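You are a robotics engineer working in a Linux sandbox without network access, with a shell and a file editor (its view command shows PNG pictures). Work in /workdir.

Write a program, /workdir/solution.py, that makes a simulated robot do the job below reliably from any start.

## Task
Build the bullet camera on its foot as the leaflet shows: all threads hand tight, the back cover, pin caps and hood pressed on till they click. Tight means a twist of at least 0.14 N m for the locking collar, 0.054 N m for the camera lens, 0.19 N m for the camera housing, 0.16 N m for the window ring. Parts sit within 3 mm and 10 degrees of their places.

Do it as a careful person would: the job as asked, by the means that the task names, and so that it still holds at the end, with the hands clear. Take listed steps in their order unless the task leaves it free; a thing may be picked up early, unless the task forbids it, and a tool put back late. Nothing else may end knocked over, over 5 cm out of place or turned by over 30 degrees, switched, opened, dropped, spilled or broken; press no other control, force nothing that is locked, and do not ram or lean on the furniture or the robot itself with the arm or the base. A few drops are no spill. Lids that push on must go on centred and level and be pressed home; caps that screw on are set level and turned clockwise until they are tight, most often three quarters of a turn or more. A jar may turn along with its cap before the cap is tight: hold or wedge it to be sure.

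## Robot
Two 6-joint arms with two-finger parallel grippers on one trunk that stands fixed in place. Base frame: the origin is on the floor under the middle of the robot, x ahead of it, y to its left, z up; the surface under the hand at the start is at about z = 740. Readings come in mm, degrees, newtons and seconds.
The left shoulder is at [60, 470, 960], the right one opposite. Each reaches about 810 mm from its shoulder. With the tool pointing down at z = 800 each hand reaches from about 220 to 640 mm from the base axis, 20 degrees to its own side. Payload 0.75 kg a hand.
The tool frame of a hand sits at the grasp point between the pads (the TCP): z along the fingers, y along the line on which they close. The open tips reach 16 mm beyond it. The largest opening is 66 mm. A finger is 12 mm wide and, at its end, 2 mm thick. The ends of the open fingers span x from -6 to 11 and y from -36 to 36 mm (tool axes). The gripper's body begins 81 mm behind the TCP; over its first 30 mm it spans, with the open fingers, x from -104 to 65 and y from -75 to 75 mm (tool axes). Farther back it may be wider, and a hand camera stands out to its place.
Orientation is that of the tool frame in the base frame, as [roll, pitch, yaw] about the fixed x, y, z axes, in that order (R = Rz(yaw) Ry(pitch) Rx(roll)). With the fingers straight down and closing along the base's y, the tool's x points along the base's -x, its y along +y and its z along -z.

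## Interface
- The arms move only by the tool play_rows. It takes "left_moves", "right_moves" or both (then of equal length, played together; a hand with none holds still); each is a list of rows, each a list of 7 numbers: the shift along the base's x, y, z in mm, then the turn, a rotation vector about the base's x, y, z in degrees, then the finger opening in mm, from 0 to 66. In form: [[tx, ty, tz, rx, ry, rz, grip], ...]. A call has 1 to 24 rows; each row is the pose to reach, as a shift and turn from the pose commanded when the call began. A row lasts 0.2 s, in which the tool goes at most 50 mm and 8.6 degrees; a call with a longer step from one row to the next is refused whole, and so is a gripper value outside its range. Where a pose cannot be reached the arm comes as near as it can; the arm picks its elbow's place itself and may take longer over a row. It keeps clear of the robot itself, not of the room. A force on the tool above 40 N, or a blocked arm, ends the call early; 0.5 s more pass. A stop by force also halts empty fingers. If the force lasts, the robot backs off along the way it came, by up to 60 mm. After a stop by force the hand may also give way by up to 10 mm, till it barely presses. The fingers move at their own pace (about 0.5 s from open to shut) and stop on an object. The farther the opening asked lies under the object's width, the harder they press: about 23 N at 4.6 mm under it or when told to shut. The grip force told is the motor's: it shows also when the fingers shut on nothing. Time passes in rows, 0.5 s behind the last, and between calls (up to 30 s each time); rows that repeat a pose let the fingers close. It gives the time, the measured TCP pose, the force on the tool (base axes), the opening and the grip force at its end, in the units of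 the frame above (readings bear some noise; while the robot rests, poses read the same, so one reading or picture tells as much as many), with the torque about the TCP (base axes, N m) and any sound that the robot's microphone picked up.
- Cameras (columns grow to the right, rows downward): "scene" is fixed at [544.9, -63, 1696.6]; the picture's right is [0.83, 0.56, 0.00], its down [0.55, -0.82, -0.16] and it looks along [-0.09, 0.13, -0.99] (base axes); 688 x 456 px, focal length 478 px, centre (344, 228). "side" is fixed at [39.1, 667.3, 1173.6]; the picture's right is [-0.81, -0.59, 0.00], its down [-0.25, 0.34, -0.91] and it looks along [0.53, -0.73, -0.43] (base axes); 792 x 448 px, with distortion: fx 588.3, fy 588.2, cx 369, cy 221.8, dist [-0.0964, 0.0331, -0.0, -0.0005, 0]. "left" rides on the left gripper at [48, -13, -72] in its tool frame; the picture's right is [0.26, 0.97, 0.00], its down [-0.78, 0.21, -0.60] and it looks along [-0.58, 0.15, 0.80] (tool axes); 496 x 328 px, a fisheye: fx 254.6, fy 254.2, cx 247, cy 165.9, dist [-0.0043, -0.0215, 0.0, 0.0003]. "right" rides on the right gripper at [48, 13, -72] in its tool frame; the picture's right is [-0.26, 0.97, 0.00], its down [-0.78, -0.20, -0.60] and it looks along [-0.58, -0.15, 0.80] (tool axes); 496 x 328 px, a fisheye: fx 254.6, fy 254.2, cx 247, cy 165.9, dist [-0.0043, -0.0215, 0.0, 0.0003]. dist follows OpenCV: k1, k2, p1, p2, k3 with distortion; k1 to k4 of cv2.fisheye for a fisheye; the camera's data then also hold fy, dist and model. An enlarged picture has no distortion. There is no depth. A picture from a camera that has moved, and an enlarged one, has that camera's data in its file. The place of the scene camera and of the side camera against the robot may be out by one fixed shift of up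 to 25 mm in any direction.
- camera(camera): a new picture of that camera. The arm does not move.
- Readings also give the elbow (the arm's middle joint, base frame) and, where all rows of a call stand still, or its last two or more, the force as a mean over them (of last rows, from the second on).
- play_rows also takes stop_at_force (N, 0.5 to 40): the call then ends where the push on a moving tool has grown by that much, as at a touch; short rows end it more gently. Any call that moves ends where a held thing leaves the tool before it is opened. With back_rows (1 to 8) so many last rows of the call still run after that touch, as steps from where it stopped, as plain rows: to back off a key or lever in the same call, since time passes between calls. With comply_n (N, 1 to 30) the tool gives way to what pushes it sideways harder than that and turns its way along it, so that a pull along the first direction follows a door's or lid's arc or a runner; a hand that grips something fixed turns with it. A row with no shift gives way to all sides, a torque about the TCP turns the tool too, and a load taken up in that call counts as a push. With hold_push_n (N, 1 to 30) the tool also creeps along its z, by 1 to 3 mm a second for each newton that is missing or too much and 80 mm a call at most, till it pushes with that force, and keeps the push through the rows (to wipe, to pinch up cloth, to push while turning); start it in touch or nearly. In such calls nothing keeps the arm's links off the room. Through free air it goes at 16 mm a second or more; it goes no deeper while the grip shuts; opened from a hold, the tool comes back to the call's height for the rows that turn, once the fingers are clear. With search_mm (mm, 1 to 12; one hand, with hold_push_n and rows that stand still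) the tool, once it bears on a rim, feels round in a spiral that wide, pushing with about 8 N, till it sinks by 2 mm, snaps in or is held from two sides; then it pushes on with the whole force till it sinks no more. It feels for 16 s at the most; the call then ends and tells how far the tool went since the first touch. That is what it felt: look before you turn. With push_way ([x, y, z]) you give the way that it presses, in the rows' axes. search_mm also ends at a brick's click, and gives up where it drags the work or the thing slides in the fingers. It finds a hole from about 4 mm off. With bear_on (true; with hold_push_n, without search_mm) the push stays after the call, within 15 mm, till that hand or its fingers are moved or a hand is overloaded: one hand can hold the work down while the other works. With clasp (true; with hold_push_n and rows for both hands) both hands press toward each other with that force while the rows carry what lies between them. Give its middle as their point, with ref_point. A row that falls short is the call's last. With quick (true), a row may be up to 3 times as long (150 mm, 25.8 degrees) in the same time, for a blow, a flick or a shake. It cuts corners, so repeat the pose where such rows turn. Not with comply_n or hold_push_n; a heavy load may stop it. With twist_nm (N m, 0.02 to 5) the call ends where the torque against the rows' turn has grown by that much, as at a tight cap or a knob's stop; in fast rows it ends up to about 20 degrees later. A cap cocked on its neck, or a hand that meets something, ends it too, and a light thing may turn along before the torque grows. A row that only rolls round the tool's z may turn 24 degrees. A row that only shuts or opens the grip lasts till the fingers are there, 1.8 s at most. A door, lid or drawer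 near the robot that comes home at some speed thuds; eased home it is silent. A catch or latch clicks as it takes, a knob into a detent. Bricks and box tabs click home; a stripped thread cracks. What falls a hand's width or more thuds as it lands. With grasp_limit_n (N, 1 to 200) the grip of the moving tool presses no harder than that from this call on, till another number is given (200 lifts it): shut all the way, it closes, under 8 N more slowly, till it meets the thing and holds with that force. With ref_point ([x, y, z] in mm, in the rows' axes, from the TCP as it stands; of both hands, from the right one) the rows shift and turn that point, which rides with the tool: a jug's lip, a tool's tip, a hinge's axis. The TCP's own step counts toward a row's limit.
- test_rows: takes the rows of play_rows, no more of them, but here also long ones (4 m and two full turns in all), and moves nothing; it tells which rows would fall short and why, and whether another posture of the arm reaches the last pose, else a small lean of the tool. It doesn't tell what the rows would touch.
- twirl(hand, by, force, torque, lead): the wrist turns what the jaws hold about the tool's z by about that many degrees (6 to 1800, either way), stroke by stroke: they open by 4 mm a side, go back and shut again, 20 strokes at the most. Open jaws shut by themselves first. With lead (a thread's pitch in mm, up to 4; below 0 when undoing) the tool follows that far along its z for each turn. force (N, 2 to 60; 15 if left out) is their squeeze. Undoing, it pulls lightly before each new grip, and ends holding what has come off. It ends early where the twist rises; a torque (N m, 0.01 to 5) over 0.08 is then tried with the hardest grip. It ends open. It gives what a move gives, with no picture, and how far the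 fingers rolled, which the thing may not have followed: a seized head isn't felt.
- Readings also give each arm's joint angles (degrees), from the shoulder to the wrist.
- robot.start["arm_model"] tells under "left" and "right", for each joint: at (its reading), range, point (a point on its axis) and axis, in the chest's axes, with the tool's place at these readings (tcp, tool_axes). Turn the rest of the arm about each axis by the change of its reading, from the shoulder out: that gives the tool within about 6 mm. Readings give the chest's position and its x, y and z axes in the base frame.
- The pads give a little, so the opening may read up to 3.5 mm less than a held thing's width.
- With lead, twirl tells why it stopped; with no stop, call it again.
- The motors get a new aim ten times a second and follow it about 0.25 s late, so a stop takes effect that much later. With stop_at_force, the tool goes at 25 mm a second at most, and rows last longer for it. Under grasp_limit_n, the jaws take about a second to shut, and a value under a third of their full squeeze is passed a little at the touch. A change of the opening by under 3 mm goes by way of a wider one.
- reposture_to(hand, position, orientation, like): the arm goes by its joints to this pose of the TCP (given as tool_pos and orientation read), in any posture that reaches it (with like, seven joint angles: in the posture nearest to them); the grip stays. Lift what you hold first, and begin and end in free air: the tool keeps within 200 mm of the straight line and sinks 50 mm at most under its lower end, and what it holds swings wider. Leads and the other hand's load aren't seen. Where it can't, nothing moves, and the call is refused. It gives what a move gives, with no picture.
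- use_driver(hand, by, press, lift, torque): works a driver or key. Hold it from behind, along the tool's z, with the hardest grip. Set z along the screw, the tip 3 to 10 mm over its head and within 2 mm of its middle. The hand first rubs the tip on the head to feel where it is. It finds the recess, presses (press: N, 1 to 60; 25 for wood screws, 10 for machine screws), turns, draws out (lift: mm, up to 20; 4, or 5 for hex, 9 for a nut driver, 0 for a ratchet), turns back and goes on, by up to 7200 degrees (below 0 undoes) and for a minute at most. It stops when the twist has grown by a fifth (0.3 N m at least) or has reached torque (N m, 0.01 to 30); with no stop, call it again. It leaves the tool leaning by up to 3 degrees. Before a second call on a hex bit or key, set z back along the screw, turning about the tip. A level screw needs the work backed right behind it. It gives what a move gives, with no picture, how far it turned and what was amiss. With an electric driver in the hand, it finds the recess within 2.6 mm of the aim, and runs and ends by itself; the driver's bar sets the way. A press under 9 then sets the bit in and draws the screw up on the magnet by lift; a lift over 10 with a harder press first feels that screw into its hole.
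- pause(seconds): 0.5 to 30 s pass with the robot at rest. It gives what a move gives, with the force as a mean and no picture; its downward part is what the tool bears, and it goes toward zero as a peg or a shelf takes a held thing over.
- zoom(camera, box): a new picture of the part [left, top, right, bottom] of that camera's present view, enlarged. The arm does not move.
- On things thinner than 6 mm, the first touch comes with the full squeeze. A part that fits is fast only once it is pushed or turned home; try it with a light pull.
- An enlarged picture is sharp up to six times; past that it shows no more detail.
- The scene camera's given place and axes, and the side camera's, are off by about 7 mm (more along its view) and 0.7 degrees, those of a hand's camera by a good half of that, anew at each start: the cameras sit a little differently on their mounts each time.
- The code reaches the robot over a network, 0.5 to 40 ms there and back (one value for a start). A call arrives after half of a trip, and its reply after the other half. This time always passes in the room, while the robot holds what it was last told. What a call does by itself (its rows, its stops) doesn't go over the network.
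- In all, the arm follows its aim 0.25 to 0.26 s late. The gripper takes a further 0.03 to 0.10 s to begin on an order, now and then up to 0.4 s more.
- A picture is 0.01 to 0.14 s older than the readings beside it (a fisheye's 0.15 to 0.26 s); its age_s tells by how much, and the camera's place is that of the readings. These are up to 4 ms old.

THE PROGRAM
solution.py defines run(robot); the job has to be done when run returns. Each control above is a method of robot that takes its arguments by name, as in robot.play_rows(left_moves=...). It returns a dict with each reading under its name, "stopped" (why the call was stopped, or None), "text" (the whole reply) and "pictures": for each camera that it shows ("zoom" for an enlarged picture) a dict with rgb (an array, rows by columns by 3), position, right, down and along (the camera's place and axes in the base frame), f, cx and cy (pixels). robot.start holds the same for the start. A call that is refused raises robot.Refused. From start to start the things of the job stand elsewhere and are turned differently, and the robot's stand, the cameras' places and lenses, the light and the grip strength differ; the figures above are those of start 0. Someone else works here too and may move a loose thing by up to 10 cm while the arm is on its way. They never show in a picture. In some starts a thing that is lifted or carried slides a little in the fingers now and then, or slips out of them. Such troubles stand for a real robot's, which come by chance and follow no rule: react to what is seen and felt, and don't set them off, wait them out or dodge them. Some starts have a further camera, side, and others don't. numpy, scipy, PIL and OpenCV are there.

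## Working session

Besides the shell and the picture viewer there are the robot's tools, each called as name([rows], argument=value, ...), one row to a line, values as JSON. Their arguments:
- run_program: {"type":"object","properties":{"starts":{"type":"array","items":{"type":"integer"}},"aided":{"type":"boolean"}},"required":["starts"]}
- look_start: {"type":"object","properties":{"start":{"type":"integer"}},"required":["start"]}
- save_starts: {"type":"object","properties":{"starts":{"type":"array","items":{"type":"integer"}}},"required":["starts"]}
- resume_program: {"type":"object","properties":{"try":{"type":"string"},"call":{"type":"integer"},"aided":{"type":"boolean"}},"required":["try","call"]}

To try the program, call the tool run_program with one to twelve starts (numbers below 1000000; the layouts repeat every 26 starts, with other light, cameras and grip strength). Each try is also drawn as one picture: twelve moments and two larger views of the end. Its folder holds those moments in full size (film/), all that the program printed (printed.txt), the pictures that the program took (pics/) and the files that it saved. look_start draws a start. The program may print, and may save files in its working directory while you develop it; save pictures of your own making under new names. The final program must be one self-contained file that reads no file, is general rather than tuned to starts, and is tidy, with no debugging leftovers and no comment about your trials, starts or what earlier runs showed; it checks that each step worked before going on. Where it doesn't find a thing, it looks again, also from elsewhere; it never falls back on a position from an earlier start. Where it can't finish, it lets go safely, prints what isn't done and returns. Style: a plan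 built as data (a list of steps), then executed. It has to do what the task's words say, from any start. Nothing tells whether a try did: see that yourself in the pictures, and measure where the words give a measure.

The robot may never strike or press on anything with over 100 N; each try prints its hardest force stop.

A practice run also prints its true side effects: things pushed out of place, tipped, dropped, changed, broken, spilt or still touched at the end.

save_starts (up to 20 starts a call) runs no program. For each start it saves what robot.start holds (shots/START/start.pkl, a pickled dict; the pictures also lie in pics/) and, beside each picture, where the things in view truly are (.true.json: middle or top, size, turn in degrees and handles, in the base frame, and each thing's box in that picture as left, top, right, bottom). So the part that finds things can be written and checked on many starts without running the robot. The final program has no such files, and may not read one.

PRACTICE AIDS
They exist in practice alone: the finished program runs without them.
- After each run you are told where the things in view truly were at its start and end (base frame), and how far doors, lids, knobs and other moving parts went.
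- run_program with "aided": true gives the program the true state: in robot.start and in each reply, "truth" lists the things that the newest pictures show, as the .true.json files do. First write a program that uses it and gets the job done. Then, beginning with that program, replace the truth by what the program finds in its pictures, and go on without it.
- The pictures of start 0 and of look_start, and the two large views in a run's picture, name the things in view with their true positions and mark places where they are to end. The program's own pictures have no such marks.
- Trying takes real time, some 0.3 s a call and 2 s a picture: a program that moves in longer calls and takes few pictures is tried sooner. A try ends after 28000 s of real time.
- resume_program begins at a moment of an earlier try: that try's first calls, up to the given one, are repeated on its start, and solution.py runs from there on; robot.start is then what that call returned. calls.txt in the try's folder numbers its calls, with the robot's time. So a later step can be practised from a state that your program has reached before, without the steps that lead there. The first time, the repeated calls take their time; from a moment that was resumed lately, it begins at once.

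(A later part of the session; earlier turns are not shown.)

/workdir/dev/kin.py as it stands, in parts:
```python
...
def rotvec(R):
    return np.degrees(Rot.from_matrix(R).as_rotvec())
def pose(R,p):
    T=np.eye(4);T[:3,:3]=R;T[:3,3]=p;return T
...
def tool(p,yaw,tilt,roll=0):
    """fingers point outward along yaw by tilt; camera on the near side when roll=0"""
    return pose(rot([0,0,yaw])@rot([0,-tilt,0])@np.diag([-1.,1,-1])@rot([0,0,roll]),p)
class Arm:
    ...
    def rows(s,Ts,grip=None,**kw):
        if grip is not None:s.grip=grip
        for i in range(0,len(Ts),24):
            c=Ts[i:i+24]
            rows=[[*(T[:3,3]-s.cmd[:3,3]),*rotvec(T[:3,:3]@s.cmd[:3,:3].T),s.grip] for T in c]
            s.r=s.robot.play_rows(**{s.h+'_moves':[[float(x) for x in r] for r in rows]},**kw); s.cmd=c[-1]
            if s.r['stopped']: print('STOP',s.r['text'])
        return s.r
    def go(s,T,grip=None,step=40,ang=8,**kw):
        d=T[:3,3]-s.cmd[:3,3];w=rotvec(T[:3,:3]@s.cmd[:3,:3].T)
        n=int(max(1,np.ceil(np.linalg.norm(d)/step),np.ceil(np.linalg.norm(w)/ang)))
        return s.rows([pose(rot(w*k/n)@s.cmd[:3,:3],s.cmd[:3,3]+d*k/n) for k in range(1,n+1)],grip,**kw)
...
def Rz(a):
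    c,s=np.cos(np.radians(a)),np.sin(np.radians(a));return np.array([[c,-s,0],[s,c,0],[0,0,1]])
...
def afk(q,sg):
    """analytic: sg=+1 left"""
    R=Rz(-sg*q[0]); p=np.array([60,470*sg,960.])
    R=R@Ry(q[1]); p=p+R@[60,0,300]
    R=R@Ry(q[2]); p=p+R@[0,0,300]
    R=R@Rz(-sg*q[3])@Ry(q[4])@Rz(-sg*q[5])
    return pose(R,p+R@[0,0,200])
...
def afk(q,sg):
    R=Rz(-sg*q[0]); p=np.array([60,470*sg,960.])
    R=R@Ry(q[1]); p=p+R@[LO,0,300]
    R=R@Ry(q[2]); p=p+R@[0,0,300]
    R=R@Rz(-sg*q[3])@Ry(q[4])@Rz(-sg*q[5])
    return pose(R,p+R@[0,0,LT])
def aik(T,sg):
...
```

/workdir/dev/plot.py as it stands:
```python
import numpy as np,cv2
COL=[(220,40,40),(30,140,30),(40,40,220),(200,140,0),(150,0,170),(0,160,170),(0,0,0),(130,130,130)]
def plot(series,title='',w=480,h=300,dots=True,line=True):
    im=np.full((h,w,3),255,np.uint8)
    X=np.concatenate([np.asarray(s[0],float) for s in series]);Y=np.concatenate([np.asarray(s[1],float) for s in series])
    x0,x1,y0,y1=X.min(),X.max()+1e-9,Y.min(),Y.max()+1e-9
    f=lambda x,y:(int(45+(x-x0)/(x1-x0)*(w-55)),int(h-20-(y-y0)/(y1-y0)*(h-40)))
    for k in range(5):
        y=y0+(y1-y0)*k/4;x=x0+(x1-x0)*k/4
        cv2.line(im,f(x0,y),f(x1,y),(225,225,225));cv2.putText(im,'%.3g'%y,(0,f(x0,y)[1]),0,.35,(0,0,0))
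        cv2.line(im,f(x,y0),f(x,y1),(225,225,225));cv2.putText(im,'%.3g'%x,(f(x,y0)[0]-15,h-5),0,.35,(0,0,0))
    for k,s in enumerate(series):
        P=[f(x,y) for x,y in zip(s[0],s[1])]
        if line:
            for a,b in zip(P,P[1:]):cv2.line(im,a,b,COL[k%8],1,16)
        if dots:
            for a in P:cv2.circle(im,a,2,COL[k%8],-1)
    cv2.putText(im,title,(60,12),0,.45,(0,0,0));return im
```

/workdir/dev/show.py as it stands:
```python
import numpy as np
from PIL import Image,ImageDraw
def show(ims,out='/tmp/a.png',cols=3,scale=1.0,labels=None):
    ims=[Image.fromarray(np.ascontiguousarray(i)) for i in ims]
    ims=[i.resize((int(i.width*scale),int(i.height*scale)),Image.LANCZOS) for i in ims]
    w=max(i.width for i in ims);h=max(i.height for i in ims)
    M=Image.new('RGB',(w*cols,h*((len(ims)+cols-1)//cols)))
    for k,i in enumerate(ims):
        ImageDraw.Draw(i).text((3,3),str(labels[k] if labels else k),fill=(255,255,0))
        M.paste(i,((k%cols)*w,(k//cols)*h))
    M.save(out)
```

View /tmp/a.png

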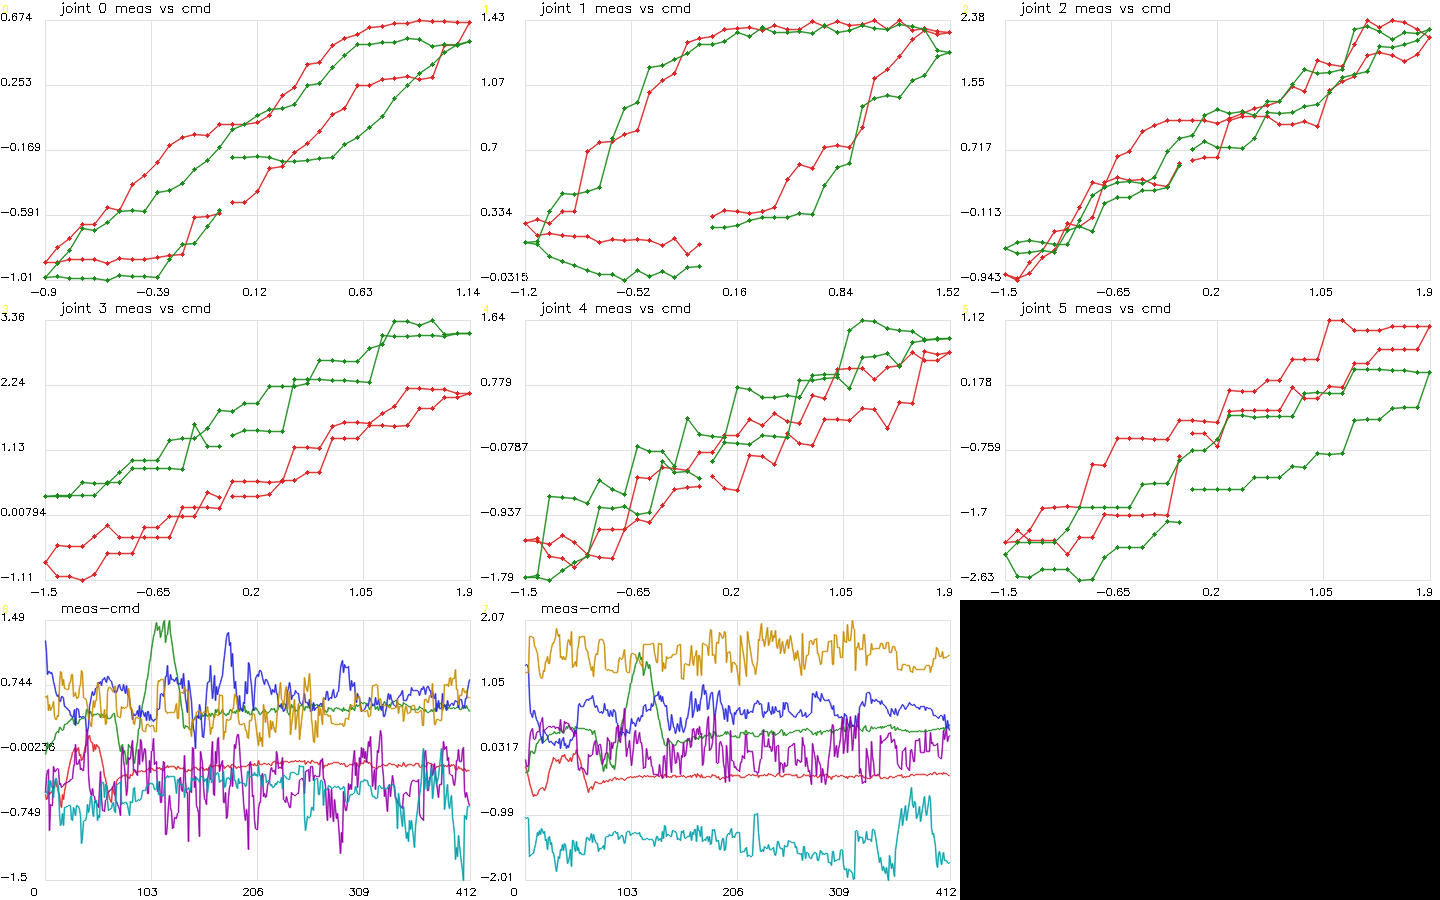

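```bash
cd /workdir; python3 - <<'E'
import sys,pickle;sys.path.insert(0,'dev')
from kin import *
np.set_printoptions(precision=2,suppress=True,linewidth=200)
log=pickle.load(open(f'runs/007_start2/log.pkl','rb'))
for x in log[:16]+log[345:365]+log[-6:]: print(x[0],x[1],x[3],x[7][:3,3],(x[7][:3,3]-afk(x[1],1)[:3,3]),x[4],x[5])
E
```

```text
0 [43.66 34.63 70.89  0.28 44.48 -0.55] [43.4 34.3 72.2  1.6 44.5 -1.7] [495.1  52.8 914.5] [-4.46  3.26 -5.5 ] [-8.9, 8.4, 0.5] [0.14, 0.12, 0.04]
0 [43.72 34.63 70.89  0.28 44.48 -0.55] [43.4 34.3 72.2  1.6 44.4 -1.7] [495.3  52.6 914.6] [-3.82  3.52 -5.4 ] [-8.0, 7.6, 0.4] [0.12, 0.15, 0.01]
0 [43.78 34.63 70.89  0.28 44.48 -0.55] [43.4 34.3 72.2  1.6 44.4 -1.7] [495.3  52.5 914.6] [-3.38  3.88 -5.4 ] [-8.9, 7.4, 0.4] [0.08, 0.1, -0.03]
0 [43.84 34.63 70.89  0.28 44.48 -0.55] [43.4 34.3 72.2  1.6 44.4 -1.7] [495.4  52.5 914.7] [-2.84  4.34 -5.3 ] [-8.5, 8.7, 0.4] [0.02, 0.09, -0.03]
0 [43.9  34.63 70.89  0.28 44.48 -0.55] [43.4 34.5 71.7  2.1 44.7 -2.2] [495.2  51.1 915. ] [-2.59  3.4  -5.  ] [-10.1, 9.1, -0.7] [-0.05, -0.13, 0.05]
0 [43.96 34.63 70.89  0.28 44.48 -0.55] [43.4 34.6 71.6  2.1 44.8 -2.2] [495.6  50.7 915.3] [-1.75  3.46 -4.7 ] [-9.8, 9.7, -0.5] [-0.1, -0.09, 0.01]
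0 [44.02 34.63 70.89  0.28 44.48 -0.55] [43.4 34.6 71.5  2.1 44.8 -2.2] [495.6  50.6 915.4] [-1.31  3.81 -4.6 ] [-8.8, 9.7, 0.0] [-0.08, -0.11, 0.0]
0 [44.08 34.63 70.89  0.28 44.48 -0.55] [43.4 34.6 71.5  2.1 44.8 -2.2] [495.6  50.5 915.6] [-0.87  4.17 -4.4 ] [-8.8, 9.0, -0.1] [-0.09, -0.08, 0.0]
0 [44.14 34.63 70.89  0.28 44.48 -0.55] [43.5 34.6 71.5  2.1 44.8 -2.2] [495.6  50.4 915.6] [-0.42  4.53 -4.4 ] [-4.4, 6.3, 0.9] [0.03, 0.08, 0.0]
0 [44.2  34.63 70.89  0.28 44.48 -0.55] [43.5 34.6 71.5  2.  44.8 -2.1] [495.2  50.  915.6] [-0.38  4.58 -4.4 ] [-5.8, 5.3, 1.4] [0.01, 0.07, -0.05]
0 [44.26 34.63 70.89  0.28 44.48 -0.55] [43.6 34.6 71.4  2.  44.8 -2. ] [495.1  49.5 915.4] [-0.03  4.54 -4.6 ] [-4.8, 6.2, 1.3] [0.03, 0.09, -0.07]
0 [44.32 34.63 70.89  0.28 44.48 -0.55] [43.7 34.7 71.4  1.9 44.8 -1.9] [494.7  49.1 914.8] [ 0.01  4.6  -5.2 ] [-9.2, 9.6, -1.1] [-0.06, -0.09, -0.07]
0 [44.38 34.63 70.89  0.28 44.48 -0.55] [43.7 34.7 71.4  1.8 44.8 -1.9] [494.3  48.6 914.9] [ 0.06  4.55 -5.1 ] [-4.9, 6.0, -0.9] [-0.06, -0.01, -0.06]
0 [44.44 34.63 70.89  0.28 44.48 -0.55] [43.8 34.7 71.4  1.6 44.8 -1.9] [493.8  47.9 914.8] [ 0.    4.31 -5.2 ] [-6.3, 6.7, -0.4] [-0.13, 0.02, 0.03]
0 [44.5  34.63 70.89  0.28 44.48 -0.55] [43.9 34.8 71.3  1.5 44.8 -1.9] [493.5  47.4 914.8] [ 0.15  4.26 -5.2 ] [-5.9, 6.7, 0.3] [-0.08, -0.02, 0.0]
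0 [44.56 34.63 70.89  0.28 44.48 -0.55] [44.  34.8 71.2  1.5 45.  -1.8] [493.2  46.8 915.4] [ 0.3   4.11 -4.6 ] [-10.4, 9.8, -0.1] [-0.18, -0.05, -0.03]
5 [43.6  34.63 70.89  0.28 44.48  0.05] [43.2 35.  71.7  2.  44.8 -1.6] [496.9  53.2 910.3] [-3.1  3.2 -9.7] [-6.4, 6.0, -2.0] [-0.12, -0.07, -0.08]
5 [43.6  34.63 70.89  0.28 44.48  0.15] [43.2 35.  71.7  2.  44.8 -1.6] [497.   53.1 910.4] [-3.   3.1 -9.6] [-5.8, 6.5, -2.1] [-0.08, -0.06, -0.06]
5 [43.6  34.63 70.89  0.28 44.48  0.25] [43.2 35.  71.7  2.  44.8 -1.6] [497.1  53.  910.5] [-2.9  3.  -9.5] [-5.5, 6.5, -1.8] [-0.1, -0.08, -0.08]
5 [43.6  34.63 70.89  0.28 44.48  0.35] [43.2 35.  71.6  2.  44.8 -1.6] [497.1  53.  910.6] [-2.9  3.  -9.4] [-2.0, 1.3, -0.6] [0.01, 0.09, -0.05]
5 [43.6  34.63 70.89  0.28 44.48  0.45] [43.2 35.  71.6  1.9 44.8 -1.6] [497.2  53.  910.7] [-2.8  3.  -9.3] [-1.8, 2.5, -0.3] [0.02, 0.09, -0.08]
5 [43.6  34.63 70.89  0.28 44.48  0.55] [43.2 35.  71.6  1.9 44.8 -1.3] [497.2  52.9 910.8] [-2.8  2.9 -9.2] [-2.1, 2.8, -0.4] [0.11, 0.04, -0.1]
5 [43.6  34.63 70.89  0.28 44.48  0.65] [43.2 35.  71.6  1.9 44.8 -1.3] [497.3  52.9 910.8] [-2.7  2.9 -9.2] [-2.0, 1.5, 0.3] [0.03, 0.02, -0.11]
5 [43.6  34.63 70.89  0.28 44.48  0.75] [43.2 35.  71.6  1.9 44.8 -1.3] [497.3  52.8 911.1] [-2.7  2.8 -8.9] [-0.9, 1.2, 0.1] [0.1, 0.04, -0.06]
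5 [43.6  34.63 70.89  0.28 44.48  0.85] [43.2 35.  71.6  1.9 44.8 -0.9] [497.4  52.8 911.2] [-2.6  2.8 -8.8] [-1.5, 2.1, 0.2] [0.08, 0.01, -0.08]
5 [43.6  34.63 70.89  0.28 44.48  0.95] [43.2 35.  71.6  1.9 44.8 -0.9] [497.4  52.7 911.2] [-2.6  2.7 -8.8] [-1.4, 2.2, -0.2] [0.03, 0.0, -0.06]
5 [43.6  34.63 70.89  0.28 44.48  1.05] [43.2 35.  71.6  2.  44.8 -0.9] [497.4  52.7 911.3] [-2.6  2.7 -8.7] [-1.2, 1.5, -0.1] [0.07, 0.02, -0.09]
5 [43.6  34.63 70.89  0.28 44.48  1.15] [43.2 35.  71.6  2.  44.8 -0.6] [497.5  52.7 911.4] [-2.5  2.7 -8.6] [-3.0, 2.1, -0.5] [0.1, -0.03, -0.09]
5 [43.6  34.63 70.89  0.28 44.48  1.25] [43.2 35.  71.5  2.  44.8 -0.6] [497.5  52.6 911.5] [-2.5  2.6 -8.5] [-1.8, 2.7, -1.0] [0.07, 0.01, -0.09]
5 [43.6  34.63 70.89  0.28 44.48  1.35] [43.2 35.  71.5  2.  44.8 -0.6] [497.6  52.6 911.5] [-2.4  2.6 -8.5] [-1.6, 1.3, -0.6] [0.08, 0.0, -0.07]
5 [43.6  34.63 70.89  0.28 44.48  1.45] [43.2 35.  71.5  2.  44.7 -0.2] [497.6  52.5 911.8] [-2.4  2.5 -8.2] [0.2, 0.5, 0.0] [0.13, 0.12, -0.06]
5 [43.6  34.63 70.89  0.28 44.48  1.35] [43.2 35.  71.5  2.  44.6 -0.2] [497.7  52.4 911.9] [-2.3  2.4 -8.1] [3.7, -2.4, 0.7] [0.16, 0.14, -0.06]
5 [43.6  34.63 70.89  0.28 44.48  1.25] [43.2 35.  71.5  1.7 44.3 -0.2] [498.9  52.2 912.4] [-1.1  2.2 -7.6] [6.6, -5.2, 0.8] [0.09, 0.17, -0.07]
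5 [43.6  34.63 70.89  0.28 44.48  1.15] [43.2 35.  71.6  1.7 44.3 -0.2] [498.8  52.3 912.3] [-1.2  2.3 -7.7] [6.0, -4.6, 1.3] [0.07, 0.13, -0.06]
5 [43.6  34.63 70.89  0.28 44.48  1.05] [43.2 35.  71.6  1.7 44.3 -0.2] [498.7  52.3 912.2] [-1.3  2.3 -7.8] [6.4, -4.2, 1.5] [0.09, 0.1, -0.05]
5 [43.6  34.63 70.89  0.28 44.48  0.95] [43.2 34.9 71.6  1.7 44.3 -0.2] [498.7  52.3 912.1] [-1.3  2.3 -7.9] [5.6, -4.3, 1.1] [0.05, 0.16, -0.06]
5 [43.6  34.63 70.89  0.28 44.48 -0.55] [43.2 35.  71.5  1.8 44.8 -2.4] [497.4  52.3 912.1] [-2.6  2.3 -7.9] [-6.4, 6.3, -0.9] [-0.09, -0.09, -0.06]
9 [43.6  34.63 70.89  0.28 44.48 -0.55] [43.2 35.  71.4  1.8 44.8 -2.3] [497.6  52.1 912.4] [-2.4  2.1 -7.6] [-5.2, 4.6, -1.1] [-0.11, -0.07, -0.05]
9 [43.6  34.63 70.89  0.28 44.48 -0.55] [43.2 35.  71.4  1.8 44.8 -2.3] [497.8  52.  912.6] [-2.2  2.  -7.4] [-4.2, 5.4, -1.5] [-0.09, -0.06, -0.05]
9 [43.6  34.63 70.89  0.28 44.48 -0.55] [43.2 35.  71.3  1.8 44.8 -2.3] [497.9  52.1 912.5] [-2.1  2.1 -7.5] [-4.7, 3.6, -1.4] [-0.06, -0.06, -0.11]
9 [43.6  34.63 70.89  0.28 44.48 -0.55] [43.2 35.  71.3  1.8 44.8 -2.3] [498.1  52.  912.7] [-1.9  2.  -7.3] [-2.9, 3.6, 0.0] [-0.08, -0.04, -0.03]
9 [43.6  34.63 70.89  0.28 44.48 -0.55] [43.2 35.  71.3  1.8 44.8 -2.3] [498.2  51.9 912.8] [-1.8  1.9 -7.2] [-2.7, 3.3, -0.3] [-0.04, -0.04, -0.04]
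```

```bash
cd /workdir; cat >> dev/kin.py <<'E'
def ajac(q,sg):
    T=afk(q,sg);J=np.zeros((6,6))
    for j in range(6):
        d=np.zeros(6);d[j]=1e-3;U=afk(q+d,sg)
        J[:3,j]=(U[:3,3]-T[:3,3])/1e-3;J[3:,j]=rotvec(U[:3,:3]@T[:3,:3].T)/1e-3
    return J
def torques(q,sg,F,M):
    J=ajac(q,sg);return J[:3].T@np.array(F)*180/np.pi/1000+J[3:].T@np.array(M)
E
python3 - <<'E'
import sys,pickle;sys.path.insert(0,'dev')
from kin import *;from show import *;from plot import *
np.set_printoptions(precision=2,suppress=True,linewidth=200)
log=pickle.load(open(f'runs/007_start2/log.pkl','rb'))
tau=np.array([torques(x[2],1,x[4],x[5]) for x in log]); e=np.array([x[3]-x[1] for x in log]);n=np.arange(len(log))
ims=[]
for j in range(6):
    ims.append(plot([(n,e[:,j]-e[:,j].mean()),(n,tau[:,j]/(3 if j<3 else .5))],f'j{j}: q-cmd (red), tau scaled (green)',w=900,h=220,dots=False))
show(ims,cols=2)
print(tau.std(0),tau.min(0),tau.max(0))
E
```

```text
[0.35 0.79 1.67 0.1  1.04 0.05] [-1.04 -1.8  -3.75 -0.3  -2.65 -0.13] [1.07 2.31 3.85 0.27 2.44 0.18]
```

View /tmp/a.png

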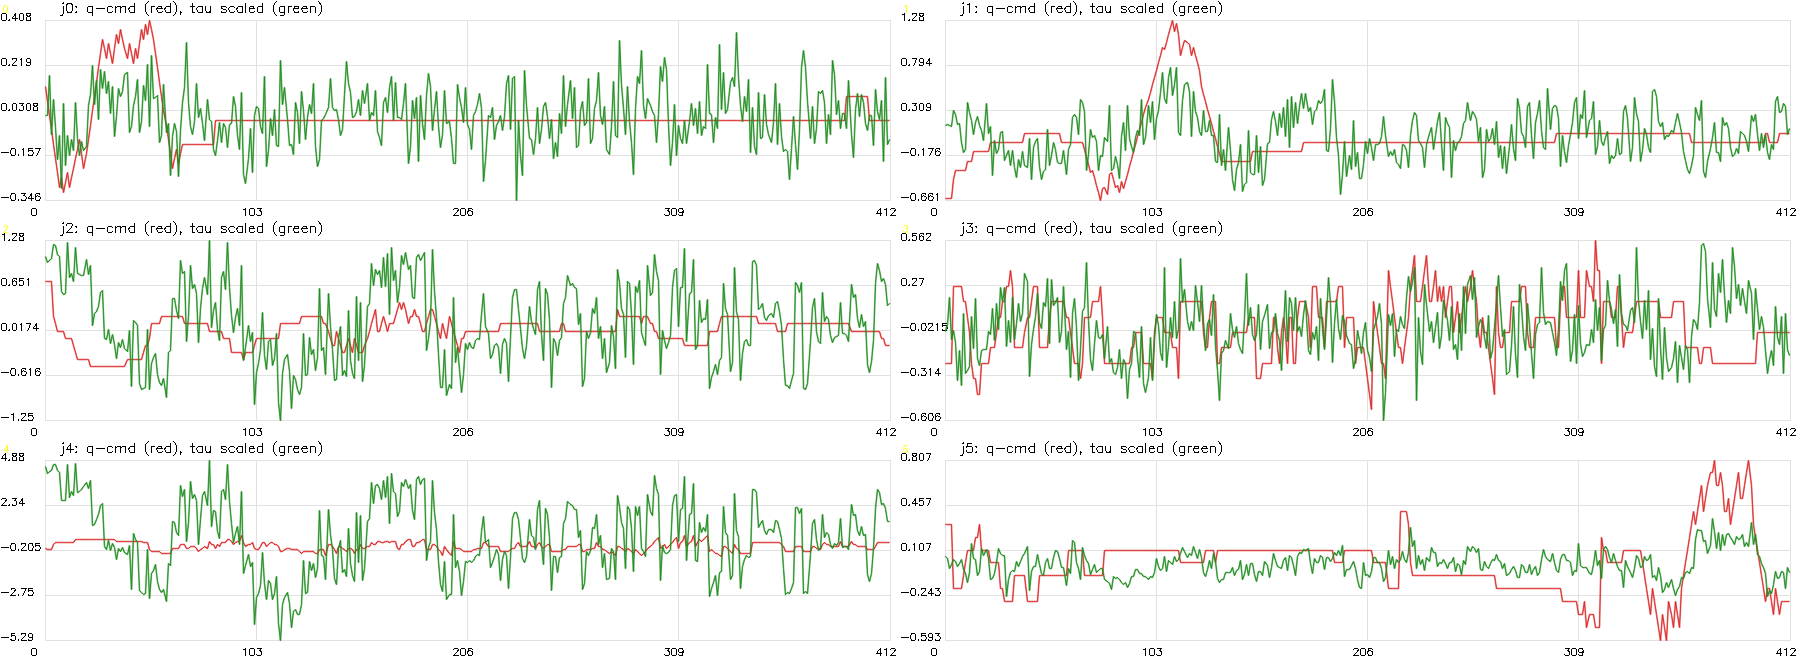

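```bash
cd /workdir; cat > solution.py <<'E'
import sys,time,pickle
sys.path.insert(0,'/workdir/dev')
from kin import *
def run(robot):
    A={h:Arm(robot,h) for h in('left','right')}
    log=[]
    A['right'].go(tool([300,-400,1050],0,0))
    a=A['left']; T0=tool([500,50,920],-44,30); a.go(T0); a.go(T0)
    def step(tag,Ts):
        r=a.rows(Ts); log.append((tag,aik(Ts[-1],1),aik(a.T,1),a.q,r['left_force'],r['left_moment'],r['time'],a.T,Ts[-1]))
    step('before',[T0])
    a.r=robot.reposture_to(hand='left',position=list(T0[:3,3]),orientation=list(Rot.from_matrix(T0[:3,:3]).as_euler('xyz',degrees=True)))
    print(a.r['text'][-300:],a.r['time'])
    sh=lambda x,y,z: pose(T0[:3,:3],T0[:3,3]+[x,y,z])
    for k in range(12): step('still',[T0])
    for k in range(12): step('tiny',[sh(0,0,0.01*(k%2))])
    for k in range(25): step('z.2',[sh(0,0,-0.2*k)])
    for k in range(12): step('z1',[sh(0,0,-5-1*k)])
    for k in range(12): step('z5',[sh(0,0,-5*(k%2))])
    for k in range(12): step('z5r',[sh(0,0,-5*(k%2))]*3)
    rg=np.random.default_rng(0)
    for k in range(12): step('path',[sh(*rg.normal(0,4,3)),T0,T0])
    for k in range(12): step('spin',[T0@pose(Rz(1),[0,0,0]),T0,T0])
    pickle.dump(log,open('log.pkl','wb'))
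E
```

```text
(no output)
```

run_program(starts=[2], aided=true)

```text
start 2: the program ran to its end; ended at 101 s after 114 calls; force stops 0; side effects: none; picture: runs/008_start2/film.png
truly, at the start (base frame, mm): sealing ring middle [575.0, 251.0, 760.0], turned -90.0 degrees; power board middle [485.0, 255.0, 763.0], turned -90.0 degrees; sensor board middle [395.0, 255.0, 763.0], turned -90.0 degrees; infrared board middle [395.0, 175.0, 762.0], turned -90.0 degrees; short spacer middle [354.0, 287.0, 755.0], turned 67.0 degrees; short spacer middle [610.0, -89.0, 755.0], turned -68.0 degrees; short spacer middle [491.0, -38.0, 755.0], turned -168.0 degrees; short spacer middle [353.0, 65.0, 755.0], turned -36.0 degrees; locking collar middle [538.0, -119.0, 756.0], turned -149.0 degrees; back cover middle [613.0, 113.0, 788.0], turned -88.0 degrees; camera lens middle [463.0, -140.0, 763.0], turned 60.0 degrees; pin cap middle [340.0, -168.0, 756.0], turned -104.0 degrees; pin cap middle [455.0, 31.0, 756.0], turned 123.0 degrees; camera housing middle [325.0, -219.0, 777.0], turned 92.0 degrees; window ring middle [322.0, -39.0, 758.0], turned 133.0 degrees; sun hood middle [562.0, -191.0, 773.0], turned -105.0 degrees
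truly, at the end (base frame, mm): sealing ring middle [575.0, 251.0, 760.0], turned -90.0 degrees; power board middle [485.0, 255.0, 763.0], turned -90.0 degrees; sensor board middle [395.0, 255.0, 763.0], turned -90.0 degrees; infrared board middle [395.0, 175.0, 762.0], turned -90.0 degrees; short spacer middle [354.0, 287.0, 755.0], turned 67.0 degrees; short spacer middle [610.0, -89.0, 755.0], turned -68.0 degrees; short spacer middle [491.0, -38.0, 755.0], turned -168.0 degrees; short spacer middle [353.0, 65.0, 755.0], turned -36.0 degrees; locking collar middle [538.0, -119.0, 756.0], turned -149.0 degrees; back cover middle [613.0, 113.0, 788.0], turned -88.0 degrees; camera lens middle [463.0, -140.0, 763.0], turned 60.0 degrees; pin cap middle [340.0, -168.0, 756.0], turned -104.0 degrees; pin cap middle [455.0, 31.0, 756.0], turned 123.0 degrees; camera housing middle [325.0, -219.0, 777.0], turned 92.0 degrees; window ring middle [322.0, -39.0, 758.0], turned 133.0 degrees; sun hood middle [562.0, -191.0, 773.0], turned -105.0 degrees
ce: [6.1, 3.2, 2.9]
right_moment: [-0.05, -0.02, -0.11]
right_grip_width: 65.9
right_gripper_force: 0.1
right_joint angles: [16.0, -20.4, 0.0, 111.8, 0.6, 88.5, 15.9]
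right_elbow: [13.0, -482.9, 1262.0]
chest position: [0.0, 0.2, 960.1]
chest axes: [[1.0, 0.0, 0.0], [0.0, 1.0, 0.0], [0.0, 0.0, 1.0]] 6.2
```

```bash
cd /workdir; python3 - <<'E'
import sys,pickle;sys.path.insert(0,'dev')
from kin import *
np.set_printoptions(precision=1,suppress=True,linewidth=200,floatmode='fixed',sign='+')
log=pickle.load(open(f'runs/008_start2/log.pkl','rb'))
for x in log: print(x[0],x[3]-x[1],(x[7][:3,3]-x[8][:3,3]),x[4][0])
E
```

```text
before [-0.3 -0.3 +1.1 +1.4 +0.2 -1.2] [-4.2 +3.1 -4.9] -8.3
still [-0.2 +0.4 +1.0 -0.1 +0.0 +0.0] [ -1.6  +5.2 -10.6] -6.7
still [-0.2 +0.4 +1.0 -0.1 +0.0 +0.0] [ -1.6  +5.1 -10.6] -6.7
still [-0.2 +0.4 +1.0 -0.1 +0.0 +0.0] [ -1.6  +5.1 -10.7] -5.0
still [-0.2 +0.4 +1.0 -0.1 +0.0 +0.0] [ -1.6  +5.0 -10.7] -6.2
still [-0.2 +0.4 +1.0 -0.1 +0.0 +0.0] [ -1.6  +4.9 -10.8] -3.9
still [-0.2 +0.4 +1.0 -0.2 -0.1 +0.0] [ -1.6  +4.9 -10.8] -4.5
still [-0.2 +0.4 +1.0 -0.2 -0.1 +0.0] [ -1.6  +4.8 -10.8] -4.6
still [-0.2 +0.4 +1.0 -0.2 -0.1 +0.0] [ -1.7  +4.8 -10.9] -4.4
still [-0.2 +0.4 +1.0 -0.2 -0.1 +0.0] [ -1.7  +4.8 -11.1] -4.7
still [-0.2 +0.5 +1.0 -0.2 -0.1 +0.0] [ -1.7  +4.7 -11.2] -3.5
still [-0.2 +0.5 +0.9 -0.2 -0.1 +0.0] [ -1.7  +4.7 -11.2] -5.6
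still [-0.2 +0.5 +0.9 -0.2 -0.1 +0.0] [ -1.7  +4.6 -11.3] -4.4
tiny [-0.2 +0.5 +0.9 -0.2 -0.1 +0.0] [ -1.7  +4.6 -11.3] -4.0
tiny [-0.2 +0.5 +0.9 -0.2 -0.1 +0.0] [ -1.7  +4.5 -11.4] -4.3
tiny [-0.2 +0.5 +0.9 -0.2 -0.1 +0.0] [ -1.8  +4.5 -11.4] -4.3
tiny [-0.2 +0.5 +0.9 -0.2 -0.1 +0.0] [ -1.8  +4.5 -11.5] -3.6
tiny [-0.1 +0.5 +0.9 -0.2 -0.1 +0.0] [ -1.8  +4.4 -11.5] -2.9
tiny [-0.1 +0.5 +0.9 -0.2 -0.1 +0.0] [ -1.8  +4.4 -11.6] -3.7
tiny [-0.1 +0.5 +0.9 -0.2 -0.1 +0.1] [ -1.8  +4.3 -11.6] -3.6
tiny [-0.1 +0.5 +0.9 -0.2 -0.1 +0.1] [ -1.7  +4.2 -11.7] -2.5
tiny [-0.1 +0.5 +0.9 -0.2 -0.1 +0.1] [ -1.7  +4.2 -11.7] -3.6
tiny [-0.1 +0.6 +0.9 -0.2 -0.1 +0.1] [ -1.8  +4.1 -11.8] -3.2
tiny [-0.1 +0.6 +0.9 -0.2 -0.1 +0.1] [ -1.8  +4.1 -11.8] -2.8
tiny [-0.1 +0.6 +0.9 -0.2 -0.1 +0.1] [ -1.8  +4.0 -11.9] -3.1
z.2 [-0.1 +0.6 +0.9 -0.2 -0.1 +0.1] [ -1.8  +4.0 -11.9] -2.7
z.2 [-0.1 +0.6 +0.9 -0.2 -0.1 +0.1] [ -1.8  +4.0 -11.8] -2.4
z.2 [-0.1 +0.5 +0.9 -0.2 -0.0 +0.1] [ -1.8  +4.0 -11.6] -5.0
z.2 [-0.1 +0.5 +0.9 -0.2 +0.0 +0.1] [ -1.8  +3.9 -11.4] -5.8
z.2 [-0.1 +0.5 +0.7 -0.2 +0.0 +0.1] [ -1.8  +3.8 -11.3] -5.0
z.2 [-0.1 +0.5 +0.7 -0.2 -0.0 +0.1] [ -1.7  +3.6 -11.1] -0.4
z.2 [-0.1 +0.5 +0.7 -0.2 +0.0 +0.1] [ -1.7  +3.6 -11.0] -2.4
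z.2 [-0.1 +0.5 +0.7 -0.2 +0.0 +0.1] [ -1.8  +3.6 -10.9] -2.3
z.2 [-0.1 +0.5 +0.8 -0.2 +0.1 +0.1] [ -1.8  +3.6 -10.8] -1.0
z.2 [-0.1 +0.5 +0.7 -0.2 +0.1 +0.1] [ -1.8  +3.6 -10.7] -1.2
z.2 [-0.1 +0.6 +0.7 -0.2 +0.1 +0.1] [ -1.9  +3.5 -10.5] -0.7
z.2 [-0.1 +0.5 +0.7 -0.2 +0.1 +0.1] [ -1.6  +3.2 -10.2] -0.9
z.2 [-0.1 +0.5 +0.7 -0.2 +0.1 +0.1] [ -1.6  +3.2 -10.2] -0.8
z.2 [-0.1 +0.5 +0.7 -0.2 +0.1 +0.1] [-1.4 +3.3 -9.8] -0.1
z.2 [-0.1 +0.5 +0.6 -0.2 +0.1 +0.1] [-1.4 +3.3 -9.8] 0.6
z.2 [-0.1 +0.5 +0.6 -0.2 +0.2 +0.1] [-1.5 +3.3 -9.7] 0.0
z.2 [-0.1 +0.5 +0.6 -0.2 +0.1 +0.1] [-1.5 +3.3 -9.6] -1.2
z.2 [-0.1 +0.5 +0.6 -0.2 +0.1 +0.2] [-1.5 +3.3 -9.5] -1.7
z.2 [-0.1 +0.5 +0.6 -0.2 +0.2 +0.2] [-1.7 +3.1 -9.4] -1.1
z.2 [-0.1 +0.4 +0.6 -0.2 +0.2 +0.2] [-1.7 +3.0 -9.3] -1.9
z.2 [-0.1 +0.4 +0.5 -0.2 +0.2 +0.2] [-1.8 +3.0 -9.2] -1.0
z.2 [-0.1 +0.4 +0.5 -0.2 +0.1 +0.2] [-1.4 +2.7 -8.9] -0.1
z.2 [-0.0 +0.5 +0.5 -0.2 +0.1 +0.2] [-1.5 +2.7 -8.9] -1.5
z.2 [-0.0 +0.5 +0.6 -0.2 +0.1 +0.2] [-1.5 +2.7 -8.8] -1.2
z.2 [-0.0 +0.5 +0.6 -0.2 +0.1 +0.2] [-1.6 +2.5 -8.6] 1.3
z1 [-0.0 +0.5 +0.5 -0.2 +0.1 +0.2] [-1.6 +2.6 -8.6] 0.9
z1 [-0.0 +0.4 +0.5 -0.2 +0.0 +0.2] [-1.4 +2.3 -7.7] 1.9
z1 [-0.0 +0.4 +0.4 -0.2 +0.1 +0.2] [-0.9 +2.2 -7.6] 0.8
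z1 [-0.0 +0.5 +0.4 -0.2 +0.1 +0.2] [-1.1 +2.2 -7.7] 1.0
z1 [-0.0 +0.5 +0.3 -0.2 +0.1 +0.2] [-0.7 +1.7 -7.9] 0.5
z1 [-0.0 +0.6 +0.4 -0.2 +0.0 +0.2] [-0.9 +2.1 -7.9] 2.0
z1 [-0.0 +0.5 +0.5 -0.2 -0.0 +0.2] [-1.2 +2.3 -8.5] 2.4
z1 [-0.0 +0.4 +0.4 -0.2 +0.1 +0.2] [-1.3 +2.3 -8.0] -1.6
z1 [-0.0 +0.5 +0.3 -0.2 +0.1 +0.2] [-1.0 +2.1 -7.5] 1.1
z1 [-0.0 +0.5 +0.2 -0.2 +0.2 +0.2] [-1.2 +2.2 -7.6] -0.6
z1 [-0.0 +0.5 +0.3 -0.2 +0.2 +0.2] [-0.9 +1.9 -7.1] 0.8
z1 [-0.0 +0.5 +0.4 -0.2 +0.0 +0.2] [-1.0 +2.2 -7.6] 1.8
z5 [-0.0 +1.5 +1.3 -0.2 -0.2 +0.1] [ -3.8  +5.0 -23.6] -3.3
z5 [-0.0 +1.2 +0.7 -0.2 +0.2 +0.2] [ -2.9  +4.1 -17.9] 1.6
z5 [-0.0 +1.5 +1.1 -0.2 -0.2 +0.1] [ -3.6  +4.5 -22.6] -2.9
z5 [-0.0 +1.2 +0.6 -0.2 +0.1 +0.2] [ -2.7  +3.4 -16.7] 3.2
z5 [-0.0 +1.5 +1.1 -0.2 -0.2 +0.1] [ -3.6  +4.3 -22.5] -3.6
z5 [-0.0 +1.2 +0.6 -0.2 +0.3 +0.2] [ -2.7  +3.6 -16.7] -1.1
z5 [-0.0 +1.4 +1.1 -0.2 -0.2 +0.1] [ -3.6  +4.3 -22.2] -0.4
z5 [-0.0 +1.1 +0.6 -0.2 +0.2 +0.2] [ -2.7  +3.3 -16.3] 2.7
z5 [-0.0 +1.4 +1.0 -0.2 -0.2 +0.1] [ -3.3  +4.0 -21.9] -3.2
z5 [-0.0 +1.1 +0.5 -0.2 +0.1 +0.2] [ -2.3  +3.0 -15.9] 3.9
z5 [-0.0 +1.4 +1.0 -0.2 -0.2 +0.1] [ -3.4  +4.2 -21.8] -0.6
z5 [-0.0 +1.1 +0.5 -0.2 +0.2 +0.2] [ -2.4  +3.1 -16.0] 2.6
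z5r [-0.0 +1.4 +1.0 -0.2 -0.1 +0.1] [ -3.5  +4.1 -21.6] -1.0
z5r [-0.0 +1.1 +0.5 -0.2 +0.2 +0.2] [ -2.5  +3.1 -15.6] 3.6
z5r [-0.0 +1.4 +1.0 -0.2 -0.2 +0.1] [ -3.1  +4.0 -21.2] 1.1
z5r [-0.0 +1.1 +0.5 -0.2 +0.1 +0.2] [ -2.3  +3.1 -15.4] 4.0
z5r [-0.0 +1.4 +1.0 -0.2 -0.2 +0.1] [ -3.6  +4.1 -21.2] 0.2
z5r [-0.0 +1.1 +0.6 -0.2 -0.0 +0.2] [ -2.3  +2.9 -15.7] 4.3
z5r [-0.0 +1.4 +1.1 -0.2 -0.2 +0.1] [ -3.7  +4.3 -21.6] -0.7
z5r [-0.0 +1.1 +0.6 -0.2 +0.2 +0.2] [ -2.6  +3.4 -15.7] 2.9
z5r [-0.0 +1.4 +1.1 -0.2 -0.3 +0.1] [ -3.5  +4.2 -21.1] 2.6
z5r [-0.0 +1.1 +0.6 -0.2 -0.0 +0.2] [ -2.2  +2.7 -15.5] 5.5
z5r [-0.0 +1.3 +1.1 -0.2 -0.3 +0.1] [ -3.5  +4.1 -21.1] 2.6
z5r [-0.0 +1.0 +0.6 -0.2 +0.1 +0.2] [ -2.7  +3.1 -15.6] 2.3
path [-0.0 +1.3 +1.0 -0.2 +0.0 +0.1] [ -3.8  +4.4 -21.0] -0.9
path [-0.0 +1.3 +0.9 -0.2 +0.0 +0.2] [ -3.3  +3.7 -19.8] 0.7
path [-0.1 +1.3 +0.9 -0.1 -0.1 +0.0] [ -2.6  +4.1 -19.8] 2.0
path [+0.1 +1.3 +0.9 -0.3 -0.2 +0.4] [ -3.5  +3.2 -19.8] 0.4
path [+0.2 +1.3 +1.2 -0.3 -0.2 +0.4] [ -5.5  +3.1 -21.4] -5.1
path [+0.2 +1.3 +1.2 -0.3 -0.3 +0.4] [ -5.2  +2.8 -21.0] -3.2
path [-0.0 +1.3 +1.2 -0.1 -0.2 +0.1] [ -4.1  +4.0 -21.0] -2.9
path [-0.0 +1.3 +0.1 -0.1 +0.1 +0.1] [ -1.1  +0.8 -14.3] 4.4
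path [-0.0 +1.3 +0.5 -0.1 -0.1 +0.1] [ -2.3  +2.1 -17.0] 7.4
path [-0.0 +1.3 +0.7 -0.3 -0.1 +0.3] [ -2.5  +2.7 -18.2] 5.8
path [-0.0 +1.3 +1.1 -0.3 -0.3 +0.3] [ -3.3  +3.8 -20.3] 2.4
path [-0.0 +1.3 +0.9 -0.2 +0.1 +0.2] [ -3.8  +3.8 -19.5] -1.6
spin [-0.0 +1.3 +0.8 +0.2 +0.0 -0.5] [ -3.8  +2.4 -18.8] 2.4
spin [-0.0 +1.3 +0.8 +0.0 +0.1 -0.3] [ -3.8  +2.9 -18.9] -2.3
spin [-0.0 +1.2 +0.6 -0.1 +0.6 -0.2] [ -3.9  +3.7 -17.8] -6.3
spin [-0.0 +1.2 +0.6 +0.0 +0.0 -0.2] [ -2.6  +2.2 -17.0] -0.6
spin [-0.0 +1.2 +0.5 +0.1 +0.4 -0.2] [ -3.7  +2.9 -17.6] -1.0
spin [-0.0 +1.2 +0.5 -0.1 +0.3 -0.2] [ -3.2  +3.0 -17.4] -1.6
spin [-0.0 +1.2 +0.5 -0.1 +0.3 -0.2] [ -2.9  +2.7 -17.1] -1.5
spin [-0.0 +1.2 +0.5 +0.1 +0.2 -0.2] [ -2.8  +2.2 -16.9] 4.2
spin [-0.0 +1.2 +0.5 +0.0 +0.6 -0.1] [ -3.7  +3.2 -17.4] -6.1
spin [-0.0 +1.2 +0.5 +0.4 +0.1 -0.5] [ -3.3  +1.6 -16.4] 1.9
spin [-0.0 +1.2 +0.5 -0.1 +0.3 -0.2] [ -3.1  +2.7 -16.9] -2.5
spin [-0.0 +1.2 +0.5 +0.2 +0.3 -0.5] [ -3.4  +2.2 -16.8] -1.6
```

```bash
cd /workdir; cat > solution.py <<'E'
import sys,time,pickle
sys.path.insert(0,'/workdir/dev')
from kin import *
def run(robot):
    A={h:Arm(robot,h) for h in('left','right')}
    log=[]
    A['right'].go(tool([300,-400,1050],0,0))
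    a=A['left']; T0=tool([500,50,920],-44,30); a.go(T0); a.go(T0)
    def step(tag,Ts):
        r=a.rows(Ts); log.append((tag,aik(Ts[-1],1),aik(a.T,1),a.q,r['left_force'],r['left_moment'],r['time'],a.T,Ts[-1]))
    a.r=robot.reposture_to(hand='left',position=list(T0[:3,3]),orientation=list(Rot.from_matrix(T0[:3,:3]).as_euler('xyz',degrees=True)))
    sh=lambda x,y,z,T=T0: pose(T[:3,:3],T[:3,3]+[x,y,z])
    sp=lambda a:T0@pose(Rz(a),[0,0,0])
    for k in range(10): step('C',[sp(0.002*(k%2))])
    for k in range(24): step('A',[sp(0.05*k)])
    for k in range(6): step('B',[sh(0,0,.3*(k%2),sp(1.15))])
    for k in range(6): step('B2',[sh(0,0,2*(k%2),sp(1.15))])
    for k in range(12): step('D',[sp(3*(k%2))])
    for k in range(12): step('E',[sp(3*(k%2)),sh(0,0,1,sp(3*(k%2))),sp(3*(k%2))])
    for k in range(12): step('F',[sh(0,0,1,sp(3*(k%2))),sh(0,0,-1,sp(3*(k%2))),sh(0,0,1,sp(3*(k%2))),sp(3*(k%2)),sp(3*(k%2))])
    pickle.dump(log,open('log.pkl','wb'))
E
```

```text
(no output)
```

run_program(starts=[2], aided=true)

```text
start 2: the program ran to its end; ended at 80 s after 86 calls; force stops 0; side effects: none; picture: runs/009_start2/film.png
truly, at the start (base frame, mm): sealing ring middle [575.0, 251.0, 760.0], turned -90.0 degrees; power board middle [485.0, 255.0, 763.0], turned -90.0 degrees; sensor board middle [395.0, 255.0, 763.0], turned -90.0 degrees; infrared board middle [395.0, 175.0, 762.0], turned -90.0 degrees; short spacer middle [354.0, 287.0, 755.0], turned 67.0 degrees; short spacer middle [610.0, -89.0, 755.0], turned -68.0 degrees; short spacer middle [491.0, -38.0, 755.0], turned -168.0 degrees; short spacer middle [353.0, 65.0, 755.0], turned -36.0 degrees; locking collar middle [538.0, -119.0, 756.0], turned -149.0 degrees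; back cover middle [613.0, 113.0, 788.0], turned -88.0 degrees; camera lens middle [463.0, -140.0, 763.0], turned 60.0 degrees; pin cap middle [340.0, -168.0, 756.0], turned -104.0 degrees; pin cap middle [455.0, 31.0, 756.0], turned 123.0 degrees; camera housing middle [325.0, -219.0, 777.0], turned 92.0 degrees; window ring middle [322.0, -39.0, 758.0], turned 133.0 degrees; sun hood middle [562.0, -191.0, 773.0], turned -105.0 degrees
truly, at the end (base frame, mm): sealing ring middle [575.0, 251.0, 760.0], turned -90.0 degrees; power board middle [485.0, 255.0, 763.0], turned -90.0 degrees; sensor board middle [395.0, 255.0, 763.0], turned -90.0 degrees; infrared board middle [395.0, 175.0, 762.0], turned -90.0 degrees; short spacer middle [354.0, 287.0, 755.0], turned 67.0 degrees; short spacer middle [610.0, -89.0, 755.0], turned -68.0 degrees; short spacer middle [491.0, -38.0, 755.0], turned -168.0 degrees; short spacer middle [353.0, 65.0, 755.0], turned -36.0 degrees; locking collar middle [538.0, -119.0, 756.0], turned -149.0 degrees; back cover middle [613.0, 113.0, 788.0], turned -88.0 degrees; camera lens middle [463.0, -140.0, 763.0], turned 60.0 degrees; pin cap middle [340.0, -168.0, 756.0], turned -104.0 degrees; pin cap middle [455.0, 31.0, 756.0], turned 123.0 degrees; camera housing middle [325.0, -219.0, 777.0], turned 92.0 degrees; window ring middle [322.0, -39.0, 758.0], turned 133.0 degrees; sun hood middle [562.0, -191.0, 773.0], turned -105.0 degrees
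```

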